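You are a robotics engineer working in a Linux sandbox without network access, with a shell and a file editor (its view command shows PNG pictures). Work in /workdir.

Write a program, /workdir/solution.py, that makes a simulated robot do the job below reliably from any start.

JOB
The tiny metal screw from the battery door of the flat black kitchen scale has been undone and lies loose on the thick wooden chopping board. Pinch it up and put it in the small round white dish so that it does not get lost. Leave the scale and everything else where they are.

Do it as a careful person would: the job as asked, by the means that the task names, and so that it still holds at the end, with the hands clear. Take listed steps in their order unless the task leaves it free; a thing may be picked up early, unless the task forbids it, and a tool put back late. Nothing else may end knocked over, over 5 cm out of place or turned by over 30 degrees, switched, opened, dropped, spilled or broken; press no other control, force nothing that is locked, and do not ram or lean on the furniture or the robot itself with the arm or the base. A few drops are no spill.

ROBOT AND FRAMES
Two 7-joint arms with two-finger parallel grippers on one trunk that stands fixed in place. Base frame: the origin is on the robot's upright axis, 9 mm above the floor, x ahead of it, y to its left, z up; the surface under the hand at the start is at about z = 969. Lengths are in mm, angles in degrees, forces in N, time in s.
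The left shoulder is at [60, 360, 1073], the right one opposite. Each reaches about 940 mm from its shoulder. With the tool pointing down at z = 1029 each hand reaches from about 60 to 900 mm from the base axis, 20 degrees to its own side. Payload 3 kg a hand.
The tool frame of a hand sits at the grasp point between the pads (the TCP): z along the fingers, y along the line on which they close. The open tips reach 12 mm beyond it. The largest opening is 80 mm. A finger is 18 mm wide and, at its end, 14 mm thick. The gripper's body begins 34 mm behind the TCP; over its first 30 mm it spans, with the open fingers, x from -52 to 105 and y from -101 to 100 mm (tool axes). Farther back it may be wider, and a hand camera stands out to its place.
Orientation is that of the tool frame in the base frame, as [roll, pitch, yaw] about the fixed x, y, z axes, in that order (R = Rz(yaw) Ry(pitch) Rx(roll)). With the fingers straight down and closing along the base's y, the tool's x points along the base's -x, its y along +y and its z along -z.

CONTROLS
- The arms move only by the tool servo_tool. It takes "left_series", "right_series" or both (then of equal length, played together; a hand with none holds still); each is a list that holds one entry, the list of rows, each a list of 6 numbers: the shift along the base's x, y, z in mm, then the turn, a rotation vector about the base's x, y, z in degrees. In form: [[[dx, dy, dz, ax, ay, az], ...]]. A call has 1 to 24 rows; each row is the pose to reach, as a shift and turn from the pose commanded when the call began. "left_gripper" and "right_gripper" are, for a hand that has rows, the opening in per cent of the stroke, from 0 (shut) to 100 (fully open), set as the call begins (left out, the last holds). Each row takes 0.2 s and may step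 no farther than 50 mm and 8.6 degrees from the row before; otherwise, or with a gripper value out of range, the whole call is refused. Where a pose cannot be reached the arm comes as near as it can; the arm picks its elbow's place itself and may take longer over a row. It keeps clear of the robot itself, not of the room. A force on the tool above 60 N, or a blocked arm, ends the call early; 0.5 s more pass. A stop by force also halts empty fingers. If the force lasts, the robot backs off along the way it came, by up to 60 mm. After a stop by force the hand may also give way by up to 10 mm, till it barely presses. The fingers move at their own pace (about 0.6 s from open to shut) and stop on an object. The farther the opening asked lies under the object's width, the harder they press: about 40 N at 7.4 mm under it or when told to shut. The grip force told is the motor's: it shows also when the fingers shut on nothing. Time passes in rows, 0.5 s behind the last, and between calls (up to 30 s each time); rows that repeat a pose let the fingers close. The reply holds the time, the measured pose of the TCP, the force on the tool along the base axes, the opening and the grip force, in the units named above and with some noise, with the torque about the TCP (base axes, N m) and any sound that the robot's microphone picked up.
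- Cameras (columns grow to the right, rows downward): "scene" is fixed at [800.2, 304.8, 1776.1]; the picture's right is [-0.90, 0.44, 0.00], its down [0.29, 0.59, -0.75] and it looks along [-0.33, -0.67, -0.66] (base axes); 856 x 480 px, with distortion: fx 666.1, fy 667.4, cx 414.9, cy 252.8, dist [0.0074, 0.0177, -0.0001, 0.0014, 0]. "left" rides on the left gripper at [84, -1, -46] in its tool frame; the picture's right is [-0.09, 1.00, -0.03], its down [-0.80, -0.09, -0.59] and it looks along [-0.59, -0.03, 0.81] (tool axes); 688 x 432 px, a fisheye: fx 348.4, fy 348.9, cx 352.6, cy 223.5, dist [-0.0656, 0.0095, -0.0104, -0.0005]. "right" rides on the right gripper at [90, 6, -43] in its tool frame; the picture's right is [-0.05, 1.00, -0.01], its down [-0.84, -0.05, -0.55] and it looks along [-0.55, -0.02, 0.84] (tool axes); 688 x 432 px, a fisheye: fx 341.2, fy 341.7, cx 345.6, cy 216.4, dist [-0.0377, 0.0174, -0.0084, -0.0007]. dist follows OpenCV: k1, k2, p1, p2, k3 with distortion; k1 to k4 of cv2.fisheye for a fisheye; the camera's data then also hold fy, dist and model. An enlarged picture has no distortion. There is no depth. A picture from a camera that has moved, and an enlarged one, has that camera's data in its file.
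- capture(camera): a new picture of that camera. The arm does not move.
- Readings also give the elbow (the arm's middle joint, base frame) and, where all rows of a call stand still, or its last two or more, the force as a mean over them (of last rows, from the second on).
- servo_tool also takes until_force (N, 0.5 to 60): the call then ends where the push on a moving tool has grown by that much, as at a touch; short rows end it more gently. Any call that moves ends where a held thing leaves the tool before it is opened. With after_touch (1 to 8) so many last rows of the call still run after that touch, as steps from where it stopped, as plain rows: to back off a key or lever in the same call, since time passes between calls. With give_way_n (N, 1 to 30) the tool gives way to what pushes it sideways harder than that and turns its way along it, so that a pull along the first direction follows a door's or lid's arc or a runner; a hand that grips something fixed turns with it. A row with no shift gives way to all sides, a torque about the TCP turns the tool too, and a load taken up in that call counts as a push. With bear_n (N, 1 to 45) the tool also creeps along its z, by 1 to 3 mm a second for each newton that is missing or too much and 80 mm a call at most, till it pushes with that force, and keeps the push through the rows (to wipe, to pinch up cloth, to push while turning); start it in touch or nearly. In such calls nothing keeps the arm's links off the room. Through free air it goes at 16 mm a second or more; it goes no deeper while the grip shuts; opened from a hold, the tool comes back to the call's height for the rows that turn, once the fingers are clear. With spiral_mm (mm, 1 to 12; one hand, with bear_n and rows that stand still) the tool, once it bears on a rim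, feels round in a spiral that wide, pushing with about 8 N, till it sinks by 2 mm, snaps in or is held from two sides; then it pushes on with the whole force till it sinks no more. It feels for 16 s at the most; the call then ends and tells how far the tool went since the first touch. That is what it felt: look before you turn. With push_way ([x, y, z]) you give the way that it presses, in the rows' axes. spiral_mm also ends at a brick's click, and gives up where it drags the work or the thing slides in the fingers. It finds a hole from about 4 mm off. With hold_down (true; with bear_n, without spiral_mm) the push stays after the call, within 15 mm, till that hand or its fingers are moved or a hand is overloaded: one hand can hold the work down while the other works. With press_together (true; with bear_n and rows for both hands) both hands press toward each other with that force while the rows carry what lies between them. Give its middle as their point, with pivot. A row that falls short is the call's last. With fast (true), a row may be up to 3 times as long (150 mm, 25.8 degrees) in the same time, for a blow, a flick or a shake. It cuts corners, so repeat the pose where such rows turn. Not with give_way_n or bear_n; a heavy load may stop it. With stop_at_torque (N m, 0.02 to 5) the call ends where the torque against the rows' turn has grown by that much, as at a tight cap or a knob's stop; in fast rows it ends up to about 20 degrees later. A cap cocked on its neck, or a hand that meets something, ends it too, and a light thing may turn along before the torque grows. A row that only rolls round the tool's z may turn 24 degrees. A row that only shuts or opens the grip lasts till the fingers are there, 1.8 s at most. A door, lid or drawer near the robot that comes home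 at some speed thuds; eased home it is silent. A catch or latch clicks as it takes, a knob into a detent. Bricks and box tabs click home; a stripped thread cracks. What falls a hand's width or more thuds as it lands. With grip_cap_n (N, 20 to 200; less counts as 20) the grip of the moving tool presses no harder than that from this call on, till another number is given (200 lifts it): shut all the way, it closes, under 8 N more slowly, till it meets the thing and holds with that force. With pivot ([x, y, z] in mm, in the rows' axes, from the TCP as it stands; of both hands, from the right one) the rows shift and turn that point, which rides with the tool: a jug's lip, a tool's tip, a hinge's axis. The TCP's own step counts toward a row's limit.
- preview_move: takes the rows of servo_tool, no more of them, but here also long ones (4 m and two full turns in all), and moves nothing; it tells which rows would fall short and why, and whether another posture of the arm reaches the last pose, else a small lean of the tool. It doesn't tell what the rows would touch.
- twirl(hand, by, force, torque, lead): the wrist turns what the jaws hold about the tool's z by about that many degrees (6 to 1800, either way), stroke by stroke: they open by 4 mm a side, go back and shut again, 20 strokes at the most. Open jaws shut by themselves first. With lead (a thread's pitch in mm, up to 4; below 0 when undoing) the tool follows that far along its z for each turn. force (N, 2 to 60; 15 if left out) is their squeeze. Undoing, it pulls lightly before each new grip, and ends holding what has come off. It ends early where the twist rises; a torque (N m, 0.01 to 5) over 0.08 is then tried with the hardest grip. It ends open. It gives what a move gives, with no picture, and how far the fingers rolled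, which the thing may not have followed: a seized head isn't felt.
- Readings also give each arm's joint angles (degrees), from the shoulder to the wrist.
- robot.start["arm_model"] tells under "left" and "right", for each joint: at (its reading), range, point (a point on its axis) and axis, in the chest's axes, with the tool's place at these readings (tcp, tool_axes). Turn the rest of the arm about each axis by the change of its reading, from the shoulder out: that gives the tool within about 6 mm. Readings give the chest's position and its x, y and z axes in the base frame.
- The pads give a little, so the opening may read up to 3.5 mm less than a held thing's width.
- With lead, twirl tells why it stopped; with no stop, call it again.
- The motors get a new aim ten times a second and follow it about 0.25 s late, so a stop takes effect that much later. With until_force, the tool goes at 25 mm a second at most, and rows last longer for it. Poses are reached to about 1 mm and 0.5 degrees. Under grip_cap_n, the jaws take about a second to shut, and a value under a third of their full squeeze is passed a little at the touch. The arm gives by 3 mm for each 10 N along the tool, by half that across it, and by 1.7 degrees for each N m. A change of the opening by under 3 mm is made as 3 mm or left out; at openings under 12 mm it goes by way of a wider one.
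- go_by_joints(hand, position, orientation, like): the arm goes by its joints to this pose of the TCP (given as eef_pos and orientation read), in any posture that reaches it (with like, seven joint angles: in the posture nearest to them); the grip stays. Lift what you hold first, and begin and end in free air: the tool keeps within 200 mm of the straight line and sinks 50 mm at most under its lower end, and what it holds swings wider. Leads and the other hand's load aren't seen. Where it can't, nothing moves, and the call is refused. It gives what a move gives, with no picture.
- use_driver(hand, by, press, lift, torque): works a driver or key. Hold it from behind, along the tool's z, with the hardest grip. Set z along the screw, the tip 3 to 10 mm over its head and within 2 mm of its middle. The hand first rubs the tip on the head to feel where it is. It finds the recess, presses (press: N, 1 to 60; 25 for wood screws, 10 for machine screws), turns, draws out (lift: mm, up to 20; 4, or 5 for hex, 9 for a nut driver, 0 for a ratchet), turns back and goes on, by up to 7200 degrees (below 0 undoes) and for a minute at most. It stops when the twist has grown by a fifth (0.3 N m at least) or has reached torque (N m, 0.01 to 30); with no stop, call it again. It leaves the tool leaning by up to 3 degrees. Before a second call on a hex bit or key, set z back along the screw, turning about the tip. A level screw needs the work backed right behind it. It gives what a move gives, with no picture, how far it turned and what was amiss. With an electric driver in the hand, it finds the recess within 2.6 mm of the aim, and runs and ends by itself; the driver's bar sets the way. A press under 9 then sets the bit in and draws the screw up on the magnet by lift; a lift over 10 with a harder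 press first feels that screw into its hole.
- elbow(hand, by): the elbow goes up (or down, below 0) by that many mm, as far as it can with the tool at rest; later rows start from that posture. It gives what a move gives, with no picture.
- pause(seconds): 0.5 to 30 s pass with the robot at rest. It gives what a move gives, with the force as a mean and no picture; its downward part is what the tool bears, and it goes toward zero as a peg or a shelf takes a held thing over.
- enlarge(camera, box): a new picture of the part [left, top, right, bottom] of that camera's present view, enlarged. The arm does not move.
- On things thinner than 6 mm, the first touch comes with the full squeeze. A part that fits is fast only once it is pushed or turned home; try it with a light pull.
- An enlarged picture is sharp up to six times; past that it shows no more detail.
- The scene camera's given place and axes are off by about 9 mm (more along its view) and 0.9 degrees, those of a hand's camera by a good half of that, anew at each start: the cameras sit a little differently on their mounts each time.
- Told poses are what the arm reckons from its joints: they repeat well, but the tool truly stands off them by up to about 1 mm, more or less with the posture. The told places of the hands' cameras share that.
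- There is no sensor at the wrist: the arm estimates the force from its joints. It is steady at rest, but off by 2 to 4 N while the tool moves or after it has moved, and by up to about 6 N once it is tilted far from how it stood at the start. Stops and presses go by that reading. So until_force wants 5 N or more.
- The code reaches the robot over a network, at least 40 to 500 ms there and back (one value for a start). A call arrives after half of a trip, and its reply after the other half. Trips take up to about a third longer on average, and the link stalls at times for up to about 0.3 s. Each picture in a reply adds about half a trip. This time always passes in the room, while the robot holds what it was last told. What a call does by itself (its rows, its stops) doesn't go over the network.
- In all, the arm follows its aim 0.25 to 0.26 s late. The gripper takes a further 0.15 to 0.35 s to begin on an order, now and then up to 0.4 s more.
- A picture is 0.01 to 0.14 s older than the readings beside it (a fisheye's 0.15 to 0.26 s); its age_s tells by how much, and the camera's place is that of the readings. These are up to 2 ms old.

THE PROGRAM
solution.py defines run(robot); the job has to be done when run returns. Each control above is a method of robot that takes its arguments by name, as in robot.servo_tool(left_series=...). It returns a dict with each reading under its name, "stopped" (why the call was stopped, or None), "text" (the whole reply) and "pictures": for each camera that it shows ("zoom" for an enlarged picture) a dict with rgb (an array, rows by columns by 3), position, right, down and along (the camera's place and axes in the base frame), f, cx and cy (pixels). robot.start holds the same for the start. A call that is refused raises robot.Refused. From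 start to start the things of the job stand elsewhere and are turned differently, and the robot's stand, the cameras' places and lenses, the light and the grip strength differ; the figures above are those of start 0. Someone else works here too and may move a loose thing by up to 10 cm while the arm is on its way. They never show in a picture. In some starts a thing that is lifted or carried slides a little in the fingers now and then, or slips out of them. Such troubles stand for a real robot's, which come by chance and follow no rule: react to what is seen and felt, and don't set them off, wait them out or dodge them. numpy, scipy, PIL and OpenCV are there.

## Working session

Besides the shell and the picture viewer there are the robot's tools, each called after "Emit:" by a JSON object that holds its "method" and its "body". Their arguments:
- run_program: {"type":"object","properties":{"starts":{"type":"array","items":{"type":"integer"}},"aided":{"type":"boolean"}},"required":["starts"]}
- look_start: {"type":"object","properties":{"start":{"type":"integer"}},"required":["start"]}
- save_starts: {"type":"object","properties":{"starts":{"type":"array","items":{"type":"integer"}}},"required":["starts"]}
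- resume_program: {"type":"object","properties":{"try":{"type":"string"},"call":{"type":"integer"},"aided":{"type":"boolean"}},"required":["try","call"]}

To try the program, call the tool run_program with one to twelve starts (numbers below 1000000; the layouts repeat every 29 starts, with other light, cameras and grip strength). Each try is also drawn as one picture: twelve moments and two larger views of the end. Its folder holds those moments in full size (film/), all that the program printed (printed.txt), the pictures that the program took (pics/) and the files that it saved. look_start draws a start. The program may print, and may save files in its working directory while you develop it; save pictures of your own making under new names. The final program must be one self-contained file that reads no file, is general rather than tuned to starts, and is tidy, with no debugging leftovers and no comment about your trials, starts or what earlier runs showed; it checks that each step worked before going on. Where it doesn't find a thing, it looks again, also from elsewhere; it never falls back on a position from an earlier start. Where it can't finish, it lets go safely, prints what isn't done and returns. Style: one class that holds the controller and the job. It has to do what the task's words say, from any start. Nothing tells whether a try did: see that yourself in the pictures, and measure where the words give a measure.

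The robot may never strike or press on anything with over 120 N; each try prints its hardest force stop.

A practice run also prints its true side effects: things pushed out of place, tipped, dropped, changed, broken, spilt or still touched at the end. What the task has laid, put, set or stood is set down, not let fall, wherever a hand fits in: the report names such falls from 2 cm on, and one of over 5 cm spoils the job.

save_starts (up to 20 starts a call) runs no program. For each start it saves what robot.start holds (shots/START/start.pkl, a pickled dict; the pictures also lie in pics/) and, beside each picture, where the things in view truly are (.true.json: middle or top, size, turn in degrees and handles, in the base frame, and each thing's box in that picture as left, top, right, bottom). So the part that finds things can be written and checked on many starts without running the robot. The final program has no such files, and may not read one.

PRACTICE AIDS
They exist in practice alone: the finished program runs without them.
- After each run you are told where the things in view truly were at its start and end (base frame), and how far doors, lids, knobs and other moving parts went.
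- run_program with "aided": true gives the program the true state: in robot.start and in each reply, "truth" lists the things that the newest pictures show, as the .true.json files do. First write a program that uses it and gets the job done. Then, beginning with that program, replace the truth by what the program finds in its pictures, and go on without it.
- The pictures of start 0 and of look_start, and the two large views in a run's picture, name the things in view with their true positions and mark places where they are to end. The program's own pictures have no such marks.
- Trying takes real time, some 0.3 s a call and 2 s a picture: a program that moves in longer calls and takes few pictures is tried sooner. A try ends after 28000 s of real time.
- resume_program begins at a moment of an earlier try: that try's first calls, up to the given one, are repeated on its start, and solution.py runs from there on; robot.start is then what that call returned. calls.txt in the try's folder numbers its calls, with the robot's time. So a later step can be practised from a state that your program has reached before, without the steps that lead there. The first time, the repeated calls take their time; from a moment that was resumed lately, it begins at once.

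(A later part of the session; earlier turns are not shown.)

View /workdir/v/a.png

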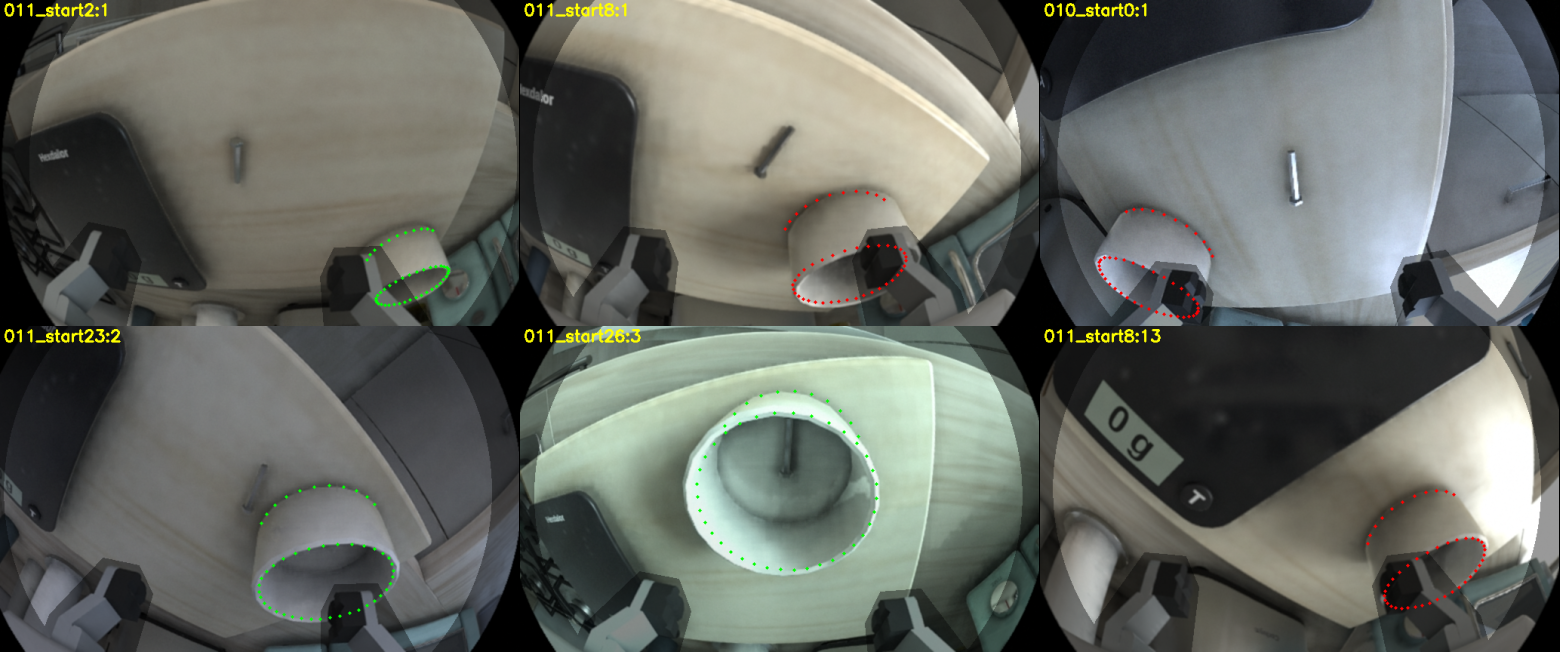

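```bash
cd /workdir && wc -l vis.py ctl.py dev.py && cat vis.py
```

```text
  530 vis.py
  511 ctl.py
   46 dev.py
 1087 total
"""Pinch the loose screw up from the chopping board and set it down in the white dish.

Lengths are in mm and angles in degrees, in the robot's base frame unless said otherwise.
"""
import itertools
from types import SimpleNamespace as Record

import cv2
import numpy as np
from scipy.ndimage import distance_transform_edt
from scipy.spatial.transform import Rotation

UP = np.array([0.0, 0.0, 1.0])

# Nominal sizes of the things. The rim is measured, and the rest is taken in proportion.
DISH_RADIUS, DISH_HEIGHT = 44.0, 45.0
RIM_RADIUS, MOUTH_RADIUS = 41.0, 39.2
FOOT_RADIUS, FOOT_HEIGHT = 41.9, 3.3
FLOOR_RADIUS, FLOOR_HEIGHT = 35.0, 4.0
SCALE_SIZE = np.array([199.0, 149.0])
SCALE_HEIGHT = 18.0
BOARD_SIZE = np.array([392.0, 269.0])
SCREW_LENGTH = 31.5
SCREW_AXIS = 2.5

# The height of the board as a combination of the rim's x, y, z and radius.
BOARD_FROM_RIM = np.array([0.0, 0.0, 1.0, -DISH_HEIGHT / RIM_RADIUS])

# The side of a finger pad that faces the camera: its tool x, thickness, and z at back and tip.
PAD_FACE = (8.7, 9.5, -6.3, 10.3)
FINGER_END = 14.0

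SHOULDERS = {"left": np.array([60.0, 360.0, 1073.0]), "right": np.array([60.0, -360.0, 1073.0])}
WRIST_BACK, WRIST_ASIDE, WRIST_REACH = 207.0, 88.0, 704.0
TWIST_LIMIT = 145.0
TIP, TIP_HALF_WIDTH = 12.0, 9.0
CAMERA_BACK, CAMERA_UP = 87.0, 45.0
WIDE_OPEN, LET_GO = 80.0, 10.0

# Over the board the tool stays this low, which keeps the wrist under the wall cupboards.
LOOK_HEIGHT = 82.0
RIM_CLEARANCE = 6.0
TOUCH_FORCE = 6.0
ATTEMPTS = 12


# ---------------------------------------------------------------------------------------------
# Geometry and cameras
# ---------------------------------------------------------------------------------------------

def unit(vector):
    return np.asarray(vector, float) / np.linalg.norm(vector)


def heading(angle):
    return np.array([np.cos(np.radians(angle)), np.sin(np.radians(angle))])


def bearing(vector):
    return np.degrees(np.arctan2(vector[1], vector[0]))


def wrapped(angle, period=360.0):
    return (angle + period / 2) % period - period / 2


def lattice(*ticks):
    """All combinations of the given values, one to a row."""
    return np.stack(np.meshgrid(*ticks, indexing="ij"), -1).reshape(-1, len(ticks)).astype(float)


def circle(centre, radius, level):
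    return np.insert(centre + radius * heading(np.arange(0, 360, 15)).T, 2, level, axis=1)


def outside(rectangle, points):
    """Signed level distance of points from a rectangle, below zero inside it."""
    axes = np.array([heading(rectangle.yaw), heading(rectangle.yaw + 90)])
    gap = np.abs((np.asarray(points)[..., :2] - rectangle.centre) @ axes.T) - rectangle.size / 2
    return np.linalg.norm(np.maximum(gap, 0), axis=-1) + np.minimum(gap.max(axis=-1), 0)


def as_view(picture, place_error, angle_error):
    """A picture with its camera's data and with how far that data may be off."""
    left, _, right = np.linalg.svd(np.array([picture[k] for k in ("right", "down", "along")]))
    row, column = np.indices(picture["rgb"].shape[:2])
    lens = 0.47 * row.shape[1] if picture.get("model") == "fisheye" else np.inf
    clear = np.hypot(column - picture["cx"], row - picture["cy"]) < lens
    return Record(rgb=picture["rgb"], clear=clear.astype(np.uint8),
                  place=np.array(picture["position"], float), axes=left @ right,
                  model=picture.get("model"), dist=picture.get("dist"),
                  focal=np.array([picture["f"], picture.get("fy", picture["f"])]),
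                  middle=np.array([picture["cx"], picture["cy"]]),
                  place_error=place_error, angle_error=np.radians(angle_error))


def project(view, points):
    """Pixels of points; those that the lens cannot see land far outside the picture."""
    x, y, z = np.moveaxis((np.asarray(points, float) - view.place) @ view.axes.T, -1, 0)
    off_axis = np.hypot(x, y) + 1e-9
    angle = np.arctan2(off_axis, z)
    seen = angle < 1.15
    angle, k = np.minimum(angle, 1.15), view.dist
    if view.model == "fisheye":
        radius = angle * np.polyval([k[3], k[2], k[1], k[0], 1.0], angle ** 2)
    else:
        radius = np.tan(angle)
    u, v, square = x * radius / off_axis, y * radius / off_axis, radius ** 2
    if view.model != "fisheye" and k is not None:
        gain = np.polyval([k[4], k[1], k[0], 1.0], square)
        u, v = (u * gain + 2 * k[2] * u * v + k[3] * (square + 2 * u * u),
                v * gain + 2 * k[3] * u * v + k[2] * (square + 2 * v * v))
    return np.where(seen[..., None], np.stack([u, v], -1) * view.focal + view.middle, -1e4)


def without(view, solids):
    """The view with the outlines of these solids, each a set of points, left out."""
    clear = view.clear.copy()
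    for points in solids:
        pixels = project(view, points)
        pixels = pixels[pixels[:, 0] > -1e4].round().astype(np.int32)
        if len(pixels) > 2:
            cv2.fillConvexPoly(clear, cv2.convexHull(pixels), 0)
    return Record(**{**vars(view), "clear": clear})


def log_colour(view, pixels):
    colour = cv2.remap(view.rgb.astype(np.float32), pixels.astype(np.float32), None,
                       cv2.INTER_LINEAR, borderMode=cv2.BORDER_REPLICATE)
    return np.log(colour + 12)


def is_clear(view, pixels):
    return cv2.remap(view.clear, pixels.astype(np.float32), None, cv2.INTER_NEAREST) > 0


def top_view(view, centre, half, level, cell):
    """The picture laid onto a level plane: log colour, which cells are seen, and their x, y."""
    ticks = (np.arange(int(2 * half / cell) // 4 * 4)) * cell - half
    xy = np.dstack(np.meshgrid(centre[0] + ticks, centre[1] + ticks))
    nodes = xy[::4, ::4] + 1.5 * cell
    pixels = project(view, np.dstack([nodes, np.full(nodes.shape[:2], level)]))
    pixels = cv2.resize(pixels.astype(np.float32), None, fx=4, fy=4)
    return log_colour(view, pixels), is_clear(view, pixels), xy


def disc(diameter):
    return cv2.getStructuringElement(cv2.MORPH_ELLIPSE, (int(diameter) | 1,) * 2)


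# ---------------------------------------------------------------------------------------------
# Finding the dish, the scale and the board
#
# A sighting is a level shape seen in one view. Its slope and size are the shape's offset from
# the camera and its extent for each mm that it lies below the camera.
# ---------------------------------------------------------------------------------------------

def sighting(view, xy, level, size, score, **more):
    drop = view.place[2] - level
    return Record(view=view, slope=(xy - view.place[:2]) / drop, size=size / drop, score=score,
                  **more)


def at_level(seen, level):
    """Place and size of a sighting if it lies at this height."""
    drop = seen.view.place[2] - level
    return seen.view.place[:2] + seen.slope * drop, seen.size * drop


def distinct(sightings):
    kept = []
    for one in sorted(sightings, key=lambda s: -s.score):
        if all(np.linalg.norm(one.slope - other.slope) > 0.7 * other.size for other in kept):
            kept.append(one)
    return kept


def bright_lines(grey, blur):
    """Strength of thin bright lines, as cosine and sine of twice their normal's angle."""
    grey = cv2.GaussianBlur(grey, (0, 0), blur)
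    xx, yy, xy = (cv2.Sobel(grey, -1, i, j, scale=-blur ** 2 / 4)
                  for i, j in ((2, 0), (0, 2), (1, 1)))
    spread = np.hypot((xx - yy) / 2, xy) + 1e-9
    strength = np.maximum((xx + yy) / 2 + spread, 0)
    weight = strength / (strength + 0.015) / spread
    return (xx - yy) / 2 * weight, xy * weight


def find_rims(view, centre, half, low, high, cell=2.0):
    """Bright rings with a light inside that would have the rim's size between two heights."""
    reach = int(RIM_RADIUS / cell) + 3
    y, x = np.mgrid[-reach:reach + 1, -reach:reach + 1]
    band = np.exp(-0.5 * ((np.hypot(x, y) - RIM_RADIUS / cell) / 0.6) ** 2)
    ring = band / band.sum() * np.exp(2j * np.arctan2(y, x))
    dark = np.log(np.median(view.rgb) + 12) - 0.85
    least, most = np.log(np.maximum(view.place[2] - np.array([high, low]), 25.0))
    found = []
    for level in view.place[2] - np.exp(np.arange(least, most, 0.04)):
        colour, seen, xy = top_view(view, centre, half, level, cell)
        grey = colour.mean(axis=2)
        cosine, sine = bright_lines(grey, 1.0)
        score = (cv2.filter2D(cosine * seen, -1, ring.real, borderType=cv2.BORDER_CONSTANT)
                 + cv2.filter2D(sine * seen, -1, ring.imag, borderType=cv2.BORDER_CONSTANT))
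        for i, j in np.argwhere((score > 0.42) & (score == cv2.dilate(score, np.ones((15, 15))))):
            if np.median(grey[max(i - 14, 0):i + 15, max(j - 14, 0):j + 15]) > dark:
                found.append(sighting(view, xy[i, j], level, RIM_RADIUS, score[i, j]))
    return distinct(found)[:5]


def find_scales(view, centre, half, level, cell=3.0):
    """Dark filled rectangles with the proportions of the scale."""
    colour, seen, xy = top_view(view, centre, half, level, cell)
    if not seen.any():
        return []
    grey = np.where(seen, cv2.medianBlur(colour.mean(axis=2), 5), np.float32(6))
    limits = np.median(grey[seen]) - np.arange(0.1, 1.5, 0.1)
    grey = cv2.morphologyEx(grey, cv2.MORPH_CLOSE, disc(45 / cell))
    found = []
    for limit in limits:
        dark = (grey < limit).astype(np.uint8)
        for outline in cv2.findContours(dark, cv2.RETR_EXTERNAL, cv2.CHAIN_APPROX_SIMPLE)[0]:
            middle, (a, b), angle = cv2.minAreaRect(outline)
            if min(a, b) * cell < 80 or not 1.1 < max(a, b) / min(a, b) < 1.6:
                continue
            fill = cv2.contourArea(cv2.convexHull(outline)) / (a * b)
            if fill > 0.9 and cv2.contourArea(outline) > 0.8 * a * b:
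                found.append(sighting(view, xy[0, 0] + cell * np.array(middle), level,
                                      cell * np.sqrt(a * b), fill, yaw=angle + 90 * (b > a)))
    return distinct(found)


def unknown_rim():
    return Record(mean=np.array([0.0, 0.0, 0.0, RIM_RADIUS]),
                  spread=np.diag([1e9, 1e9, 1e9, (0.08 * RIM_RADIUS) ** 2]), misfit=0.0)


def corrected(rim, rows, values, errors):
    """Kalman update of the rim's x, y, z and radius by measured combinations of them."""
    error = values - rows @ rim.mean
    weight = np.linalg.inv(rows @ rim.spread @ rows.T + np.diag(errors) ** 2)
    gain = rim.spread @ rows.T @ weight
    return Record(mean=rim.mean + gain @ error, spread=rim.spread - gain @ rows @ rim.spread,
                  misfit=error @ weight @ error)


def update_rim(rim, seen):
    """The rim after one more sighting, which tells the ray it lies on and how large it looks."""
    view = seen.view
    ray = unit([*seen.slope, -1.0])
    rows = np.zeros((3, 4))
    rows[:2, :3] = np.linalg.svd(ray[None])[2][1:]
    rows[2, 2:] = seen.size, 1.0
    distance = RIM_RADIUS / seen.size / -ray[2]
    aside = np.hypot(view.place_error, view.angle_error * distance)
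    in_size = np.hypot(0.012 * RIM_RADIUS, 1.5 * aside * seen.size)
    return corrected(rim, rows, rows @ [*view.place, 0.0], [aside, aside, in_size])


def scale_beside(rim, scales):
    """The scale as a rectangle, from those sightings that fit beside this rim; else None."""
    size = SCALE_SIZE * rim.mean[3] / RIM_RADIUS
    fitting = []
    for seen in scales:
        centre, extent = at_level(seen, rim.mean[2] - DISH_HEIGHT + SCALE_HEIGHT / 2)
        wrong = abs(np.log(extent / np.sqrt(size.prod())))
        if wrong < 0.22 and 90 < np.linalg.norm(centre - rim.mean[:2]) < BOARD_SIZE[0]:
            fitting.append(Record(centre=centre, yaw=seen.yaw, size=size,
                                  score=seen.score - wrong / 2))
    return max(fitting, key=lambda scale: scale.score, default=None)


def match_rims(rims, scales):
    """The rim that several views agree on and that has the scale beside it, and its sightings."""
    best, best_score = (None, []), 0.4
    for count in (2, 3):
        for group in itertools.combinations(sorted(rims, key=lambda s: -s.score)[:20], count):
            if len({id(seen.view) for seen in group}) < count:
                continue
            rim, score = unknown_rim(), 0.0
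            for seen in group:
                rim = update_rim(rim, seen)
                score += seen.score - 0.42 - 0.012 * rim.misfit
            if score > best_score and scale_beside(rim, scales):
                best, best_score = (rim, group), score
    return best


def edge_field(colour, seen):
    """Strength of edges in brightness or hue, as cosine and sine of twice their normal's angle."""
    layers = np.dstack([colour.mean(axis=2), 2 * (colour[..., 0] - colour[..., 2])])
    layers = cv2.GaussianBlur(layers, (0, 0), 0.8)
    x, y = (cv2.Sobel(layers, -1, i, 1 - i, scale=1 / 8) for i in (1, 0))
    field = np.dstack([(x * x - y * y).sum(axis=2), (2 * x * y).sum(axis=2)])
    weight = cv2.erode(seen.astype(np.uint8), disc(5)) / ((x * x + y * y).sum(axis=2) + 0.03 ** 2)
    return field * weight[..., None]


def find_board(views, level, dish_xy, scale, proportion, cell=3.0):
    """The board-sized rectangle of edges that holds both the dish and the scale."""
    centre = (dish_xy + scale.centre) / 2
    planes = [top_view(view, centre, 420, level, cell) for view in views]
    field = cv2.GaussianBlur(sum(edge_field(*plane[:2]) for plane in planes), (0, 0), 1.2)
    offsets = planes[0][2] - centre
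    best = Record(score=-np.inf)
    for yaw in np.arange(0.0, 180.0, 1.5):
        axes = np.array([heading(yaw), heading(yaw + 90)])
        cells = ((offsets @ axes - offsets[0, 0]) / cell).astype(np.float32)
        across = cv2.remap(field, cells, None, cv2.INTER_LINEAR) @ heading(2 * yaw)
        for size in np.outer([0.96, 0.98, 1.0, 1.02], BOARD_SIZE * proportion):
            a, b = np.round(size / 2 / cell).astype(int)
            ends, sides = cv2.blur(across, (1, 2 * b + 1)), -cv2.blur(across, (2 * a + 1, 1))
            score = (np.roll(ends, a, 1) + np.roll(ends, -a, 1)
                     + np.roll(sides, b, 0) + np.roll(sides, -b, 0))
            for thing, margin in ((dish_xy, 20), (scale.centre, 60)):
                x, y = np.abs(offsets[0, :, :1] - axes @ (thing - centre)).T
                score[:, x > size[0] / 2 - margin] = score[y > size[1] / 2 - margin] = -np.inf
            i, j = np.unravel_index(score.argmax(), score.shape)
            if score[i, j] > best.score:
                best = Record(centre=centre + offsets[i, j] @ axes, yaw=yaw, size=size,
                              score=score[i, j])
    return best if np.isfinite(best.score) else None


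def edge_score(view, points, ways, width, least):
    """For each row of edge points, how surely the picture gets lighter along their ways.

    A row of which fewer than `least` points are seen counts for less.
    """
    pixels = project(view, points)
    steps = project(view, points + width * ways) - pixels
    steps /= np.minimum(np.linalg.norm(steps, axis=-1, keepdims=True) + 1e-6, 1)
    before, after = (np.exp(log_colour(view, pixels + side * steps).mean(axis=2))
                     for side in (-1, 1))
    rise = (after - before) / (np.abs(after - before) + 0.1 * np.median(view.rgb))
    seen = is_clear(view, pixels - steps) & is_clear(view, pixels + steps)
    return (rise * seen).sum(axis=1) / np.maximum(seen.sum(axis=1), least)


def dish_edges(camera, level, trials):
    """Points on the dish's mouth and on the near side of its foot, and the ways to the light side.

    Each trial is the x, y and proportion of a dish that has its rim at this level.
    """
    angles = np.r_[np.arange(0, 360, 10), np.arange(-60, 61, 12)]
    on_foot = (np.arange(len(angles)) >= 36)[:, None]
    angles = bearing((camera[:2] - trials[:, :2]).T)[:, None] + angles
    outward = np.dstack([*heading(angles), np.zeros(angles.shape)])
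    offsets = np.where(on_foot, outward * FOOT_RADIUS - UP * (DISH_HEIGHT - FOOT_HEIGHT),
                       outward * MOUTH_RADIUS)
    points = np.insert(trials[:, :2], 2, level, axis=1)[:, None] + offsets * trials[:, 2:, None]
    hidden = on_foot & (((camera - points) * outward).sum(axis=2, keepdims=True) < 10)
    return points, np.where(on_foot, -outward, outward) * ~hidden


def fit_dish(view, rim, half):
    """A close sighting of the dish, sought within this distance of where its rim was."""
    best = np.r_[rim.mean[:2], rim.mean[3] / RIM_RADIUS]
    for pitch, count, growths, width in ((3.0, half // 3, np.linspace(-0.05, 0.05, 3), 2.0),
                                         (1.0, 5, np.linspace(-0.06, 0.06, 9), 1.4),
                                         (0.3, 4, np.linspace(-0.012, 0.012, 7), 0.9)):
        ticks = pitch * np.arange(-count, count + 1)
        trials = best + lattice(ticks, ticks, growths)
        scores = edge_score(view, *dish_edges(view.place, rim.mean[2], trials), width, 30)
        best = trials[scores.argmax()]
    return sighting(view, best[:2], rim.mean[2], best[2] * RIM_RADIUS, scores.max())


def fit_scale(views, scale, level):
    """The scale's rectangle shifted to where the views show its dark top end."""
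    axes = np.array([[*heading(scale.yaw), 0.0], [*heading(scale.yaw + 90), 0.0]])
    ends = lattice((-1, 1), np.linspace(-0.8, 0.8, 9))
    border = np.vstack([ends, ends[:, ::-1]])
    ticks = np.arange(-40.0, 41.0, 2.0)
    centres = lattice(scale.centre[0] + ticks, scale.centre[1] + ticks, [level])
    points = centres[:, None] + (border * scale.size / 2) @ axes
    scores = sum(edge_score(view, points, np.trunc(border) @ axes, width, len(border))
                 for view in views for width in (3.0, 8.0))
    return Record(centre=centres[scores.argmax(), :2], yaw=scale.yaw, size=scale.size)


# ---------------------------------------------------------------------------------------------
# Finding the screw, in top views with cells of 1 mm
# ---------------------------------------------------------------------------------------------

def box_mean(layer, along, across, length, width):
    """The mean of a layer over a box that lies at this offset from each cell."""
    means = cv2.blur(layer, (int(length) | 1, int(width) | 1))
    return np.roll(means, (-round(across), -round(along)), (0, 1))


def find_bars(layer, xy, rate, least):
    """The places and yaws at which the rating of a bar peaks above a limit, the best first."""
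    size = layer.shape[1::-1]
    yaws, scores = np.arange(0.0, 180.0, 7.5), []
    for yaw in yaws:
        turn = cv2.getRotationMatrix2D((size[0] / 2, size[1] / 2), yaw, 1.0)
        rating = rate(cv2.warpAffine(layer, turn, size, borderMode=cv2.BORDER_REFLECT))
        scores.append(cv2.warpAffine(rating, cv2.invertAffineTransform(turn), size))
    score, yaw = np.max(scores, axis=0), yaws[np.argmax(scores, axis=0)]
    peaks = np.argwhere((score > least) & (score == cv2.dilate(score, disc(20))))
    return sorted((Record(xy=xy[i, j], yaw=yaw[i, j], score=score[i, j]) for i, j in peaks),
                  key=lambda bar: -bar.score)


def oddness(colour, seen):
    """How much each cell stands out from the surface round it, from 0 to 1."""
    levels = (cv2.GaussianBlur(colour, (0, 0), 0.7) - 2.45) * 80
    odd = (levels - cv2.medianBlur(levels.round().astype(np.uint8), 17)) / 80
    odd = np.hypot(odd.mean(axis=2), 1.5 * (odd[..., 0] - odd[..., 2]))
    grain = np.clip(5 * np.percentile(odd[seen], 30), 0.04, 0.12)
    return odd ** 2 / (odd ** 2 + grain ** 2)


def find_screws(view, centre, radius, level, length):
    """Bars of the screw's length that stand out from a plain surface, the best first."""
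    def rate(layers):
        odd, own, grey = cv2.split(layers)
        thirds = [box_mean(own, k * length / 3, 0, length / 3, 3) for k in (-1, 0, 1)]
        around = [box_mean(odd + own, side * (length / 2 + 10), 0, 10, 5) / 2 for side in (-1, 1)]
        around += [box_mean(own, 0, side * 11, length + 8, 7) for side in (-1, 1)]
        step = np.abs(box_mean(grey, 0, 7, length, 3) - box_mean(grey, 0, -7, length, 3))
        return (0.5 * (box_mean(own, 0, 0, length, 5) + np.min(thirds, axis=0))
                - 0.6 * (np.max(around, axis=0) + np.mean(around, axis=0))
                - 0.6 * np.maximum(step - 0.15, 0))

    colour, seen, xy = top_view(view, centre, radius + length, level, 1.0)
    if not seen.any():
        return []
    filled = colour[tuple(distance_transform_edt(~seen, return_indices=True)[1])]
    layers = np.dstack([oddness(colour, seen), np.where(seen, oddness(filled, seen), 0.2),
                        filled.mean(axis=2)]).astype(np.float32)
    return [bar for bar in find_bars(layers, xy, rate, 0.2)
            if np.linalg.norm(bar.xy - centre) < radius]


def straightened(view, screw, level, length):
    """The screw with its middle line and yaw taken from the sharp edges of its shank."""
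    colour, seen, xy = top_view(view, screw.xy, length / 2 + 4, level, 0.5)
    colour = cv2.GaussianBlur(colour, (0, 0), 1.2)
    slope = cv2.Scharr(colour, -1, 1, 0) + 1j * cv2.Scharr(colour, -1, 0, 1)
    edges = -(slope ** 2).sum(axis=2) * np.exp(-2j * np.radians(screw.yaw))
    along, across = ((xy - screw.xy) @ heading(screw.yaw + turn) for turn in (0, 90))
    edges *= seen & (np.abs(along) < length / 2 - 6) & (np.abs(across) < 5.5)
    weight = np.maximum(edges.real, 1e-12)
    return Record(xy=screw.xy + heading(screw.yaw + 90) * np.average(across, weights=weight),
                  yaw=screw.yaw + np.clip(np.angle(edges.sum(), deg=True) / 2, -15, 15),
                  score=screw.score)


def shows_screw_inside(view, rim):
    """Whether the floor of the dish, as far as its mouth shows it, has a thin bar on it."""
    def rate(layers):
        grey, floor = cv2.split(layers)
        rises = [box_mean(grey, along, 0, 7, 1) - box_mean(grey, along, side * 3, 7, 1)
                 for along in (-7, 0, 7) for side in (-1, 1)]
        lighter, darker = np.min(rises, axis=0), -np.max(rises, axis=0)
        return np.maximum(lighter, darker) * (box_mean(floor, 0, 0, 21, 7) > 0.98)

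    centre, top, proportion = rim.mean[:2], rim.mean[2], rim.mean[3] / RIM_RADIUS
    level = top - (DISH_HEIGHT - FLOOR_HEIGHT) * proportion + SCREW_AXIS
    mouth = circle(centre, MOUTH_RADIUS * proportion - 2, top)
    colour, seen, xy = top_view(view, centre, DISH_RADIUS, level, 1.0)
    seen &= ~top_view(without(view, [mouth]), centre, DISH_RADIUS, level, 1.0)[1]
    seen &= np.linalg.norm(xy - centre, axis=2) < FLOOR_RADIUS * proportion
    layers = np.dstack([colour.mean(axis=2), seen]).astype(np.float32)
    return bool(find_bars(layers, xy, rate, 0.08))


# ---------------------------------------------------------------------------------------------
# Setting a hand camera right by its own finger pads
# ---------------------------------------------------------------------------------------------

def remounted(view, axes, mount):
    """The view with its camera shifted (mm) and turned (degrees) along the tool's axes."""
    turn = Rotation.from_rotvec(axes @ mount[3:], degrees=True).as_matrix()
    return Record(**{**vars(view), "place": view.place + axes @ mount[:3],
                     "axes": view.axes @ turn.T})


def finger_outline(opening):
    """Tool-frame points on the edges that the camera sees of the finger ends.

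    With each point come the way across its edge and whether that way surely leads from dark to
    light, as it does from the pad to the white finger.
    """
    x, pad, back, tip = PAD_FACE
    edges = []
    for side, share in itertools.product((-1, 1), np.linspace(0.1, 0.9, 5)):
        z = back + share * (tip - back)
        for y, height, way, lighter in (
                (pad, z, [0, side, 0], True), (pad, z + 1.5, [0, side, 0], True),
                (FINGER_END, z, [0, side, 0], False),
                (pad * (0.3 + 0.7 * share), tip, UP, False),
                (pad + share * (FINGER_END - pad), tip, UP, False)):
            edges.append(([x, side * (opening / 2 + y), height], way, lighter))
    return map(np.array, zip(*edges))


def fit_mount(shots):
    """The correction of a camera's mount that puts the fingers where its pictures show them.

    Each shot is a view, the tool's position and axes, and the opening.
    """
    camera = (shots[0][0].place - shots[0][1]) @ shots[0][2]
    hub = np.array([PAD_FACE[0], 0.0, PAD_FACE[3]])
    sight = unit(hub - camera)
    basis = np.array([2 * sight, [0, 1, 0], np.cross(sight, [0, 1, 0])])

    def rolled(points, angle):
        return Rotation.from_rotvec(angle * sight, degrees=True).apply(points - hub) + hub

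    def contrast(shot, shifts, roll, width):
        view, position, axes, opening = shot
        points, ways, lighter = finger_outline(opening)
        points = position + (rolled(points, roll) + shifts[:, None]) @ axes.T
        before, after = (log_colour(view, project(view, points + step * ways @ axes.T))
                         for step in (-width, width))
        rise = np.tanh((after - before).mean(axis=2) / 0.6)
        return np.where(lighter, rise, np.abs(rise)).mean(axis=1)

    shift, roll = np.zeros(3), 0.0
    for pitch, count, roll_step in ((1.3, 16, 0.0), (0.4, 4, 0.3), (0.12, 3, 0.1)):
        ticks = pitch * np.arange(-count, count + 1)
        grid = lattice(ticks[np.abs(ticks) < 10], ticks, ticks)
        shifts, rolls = shift + grid @ basis, np.unique(roll + roll_step * np.arange(-2, 3))
        scores = np.mean([[contrast(shot, shifts, angle, max(pitch, 0.4)) for angle in rolls]
                          for shot in shots], axis=0)
        i, j = np.unravel_index(scores.argmax(), scores.shape)
        roll, shift = rolls[i], shifts[j]
    return np.r_[rolled(camera - shift, -roll) - camera, -roll * sight]
```

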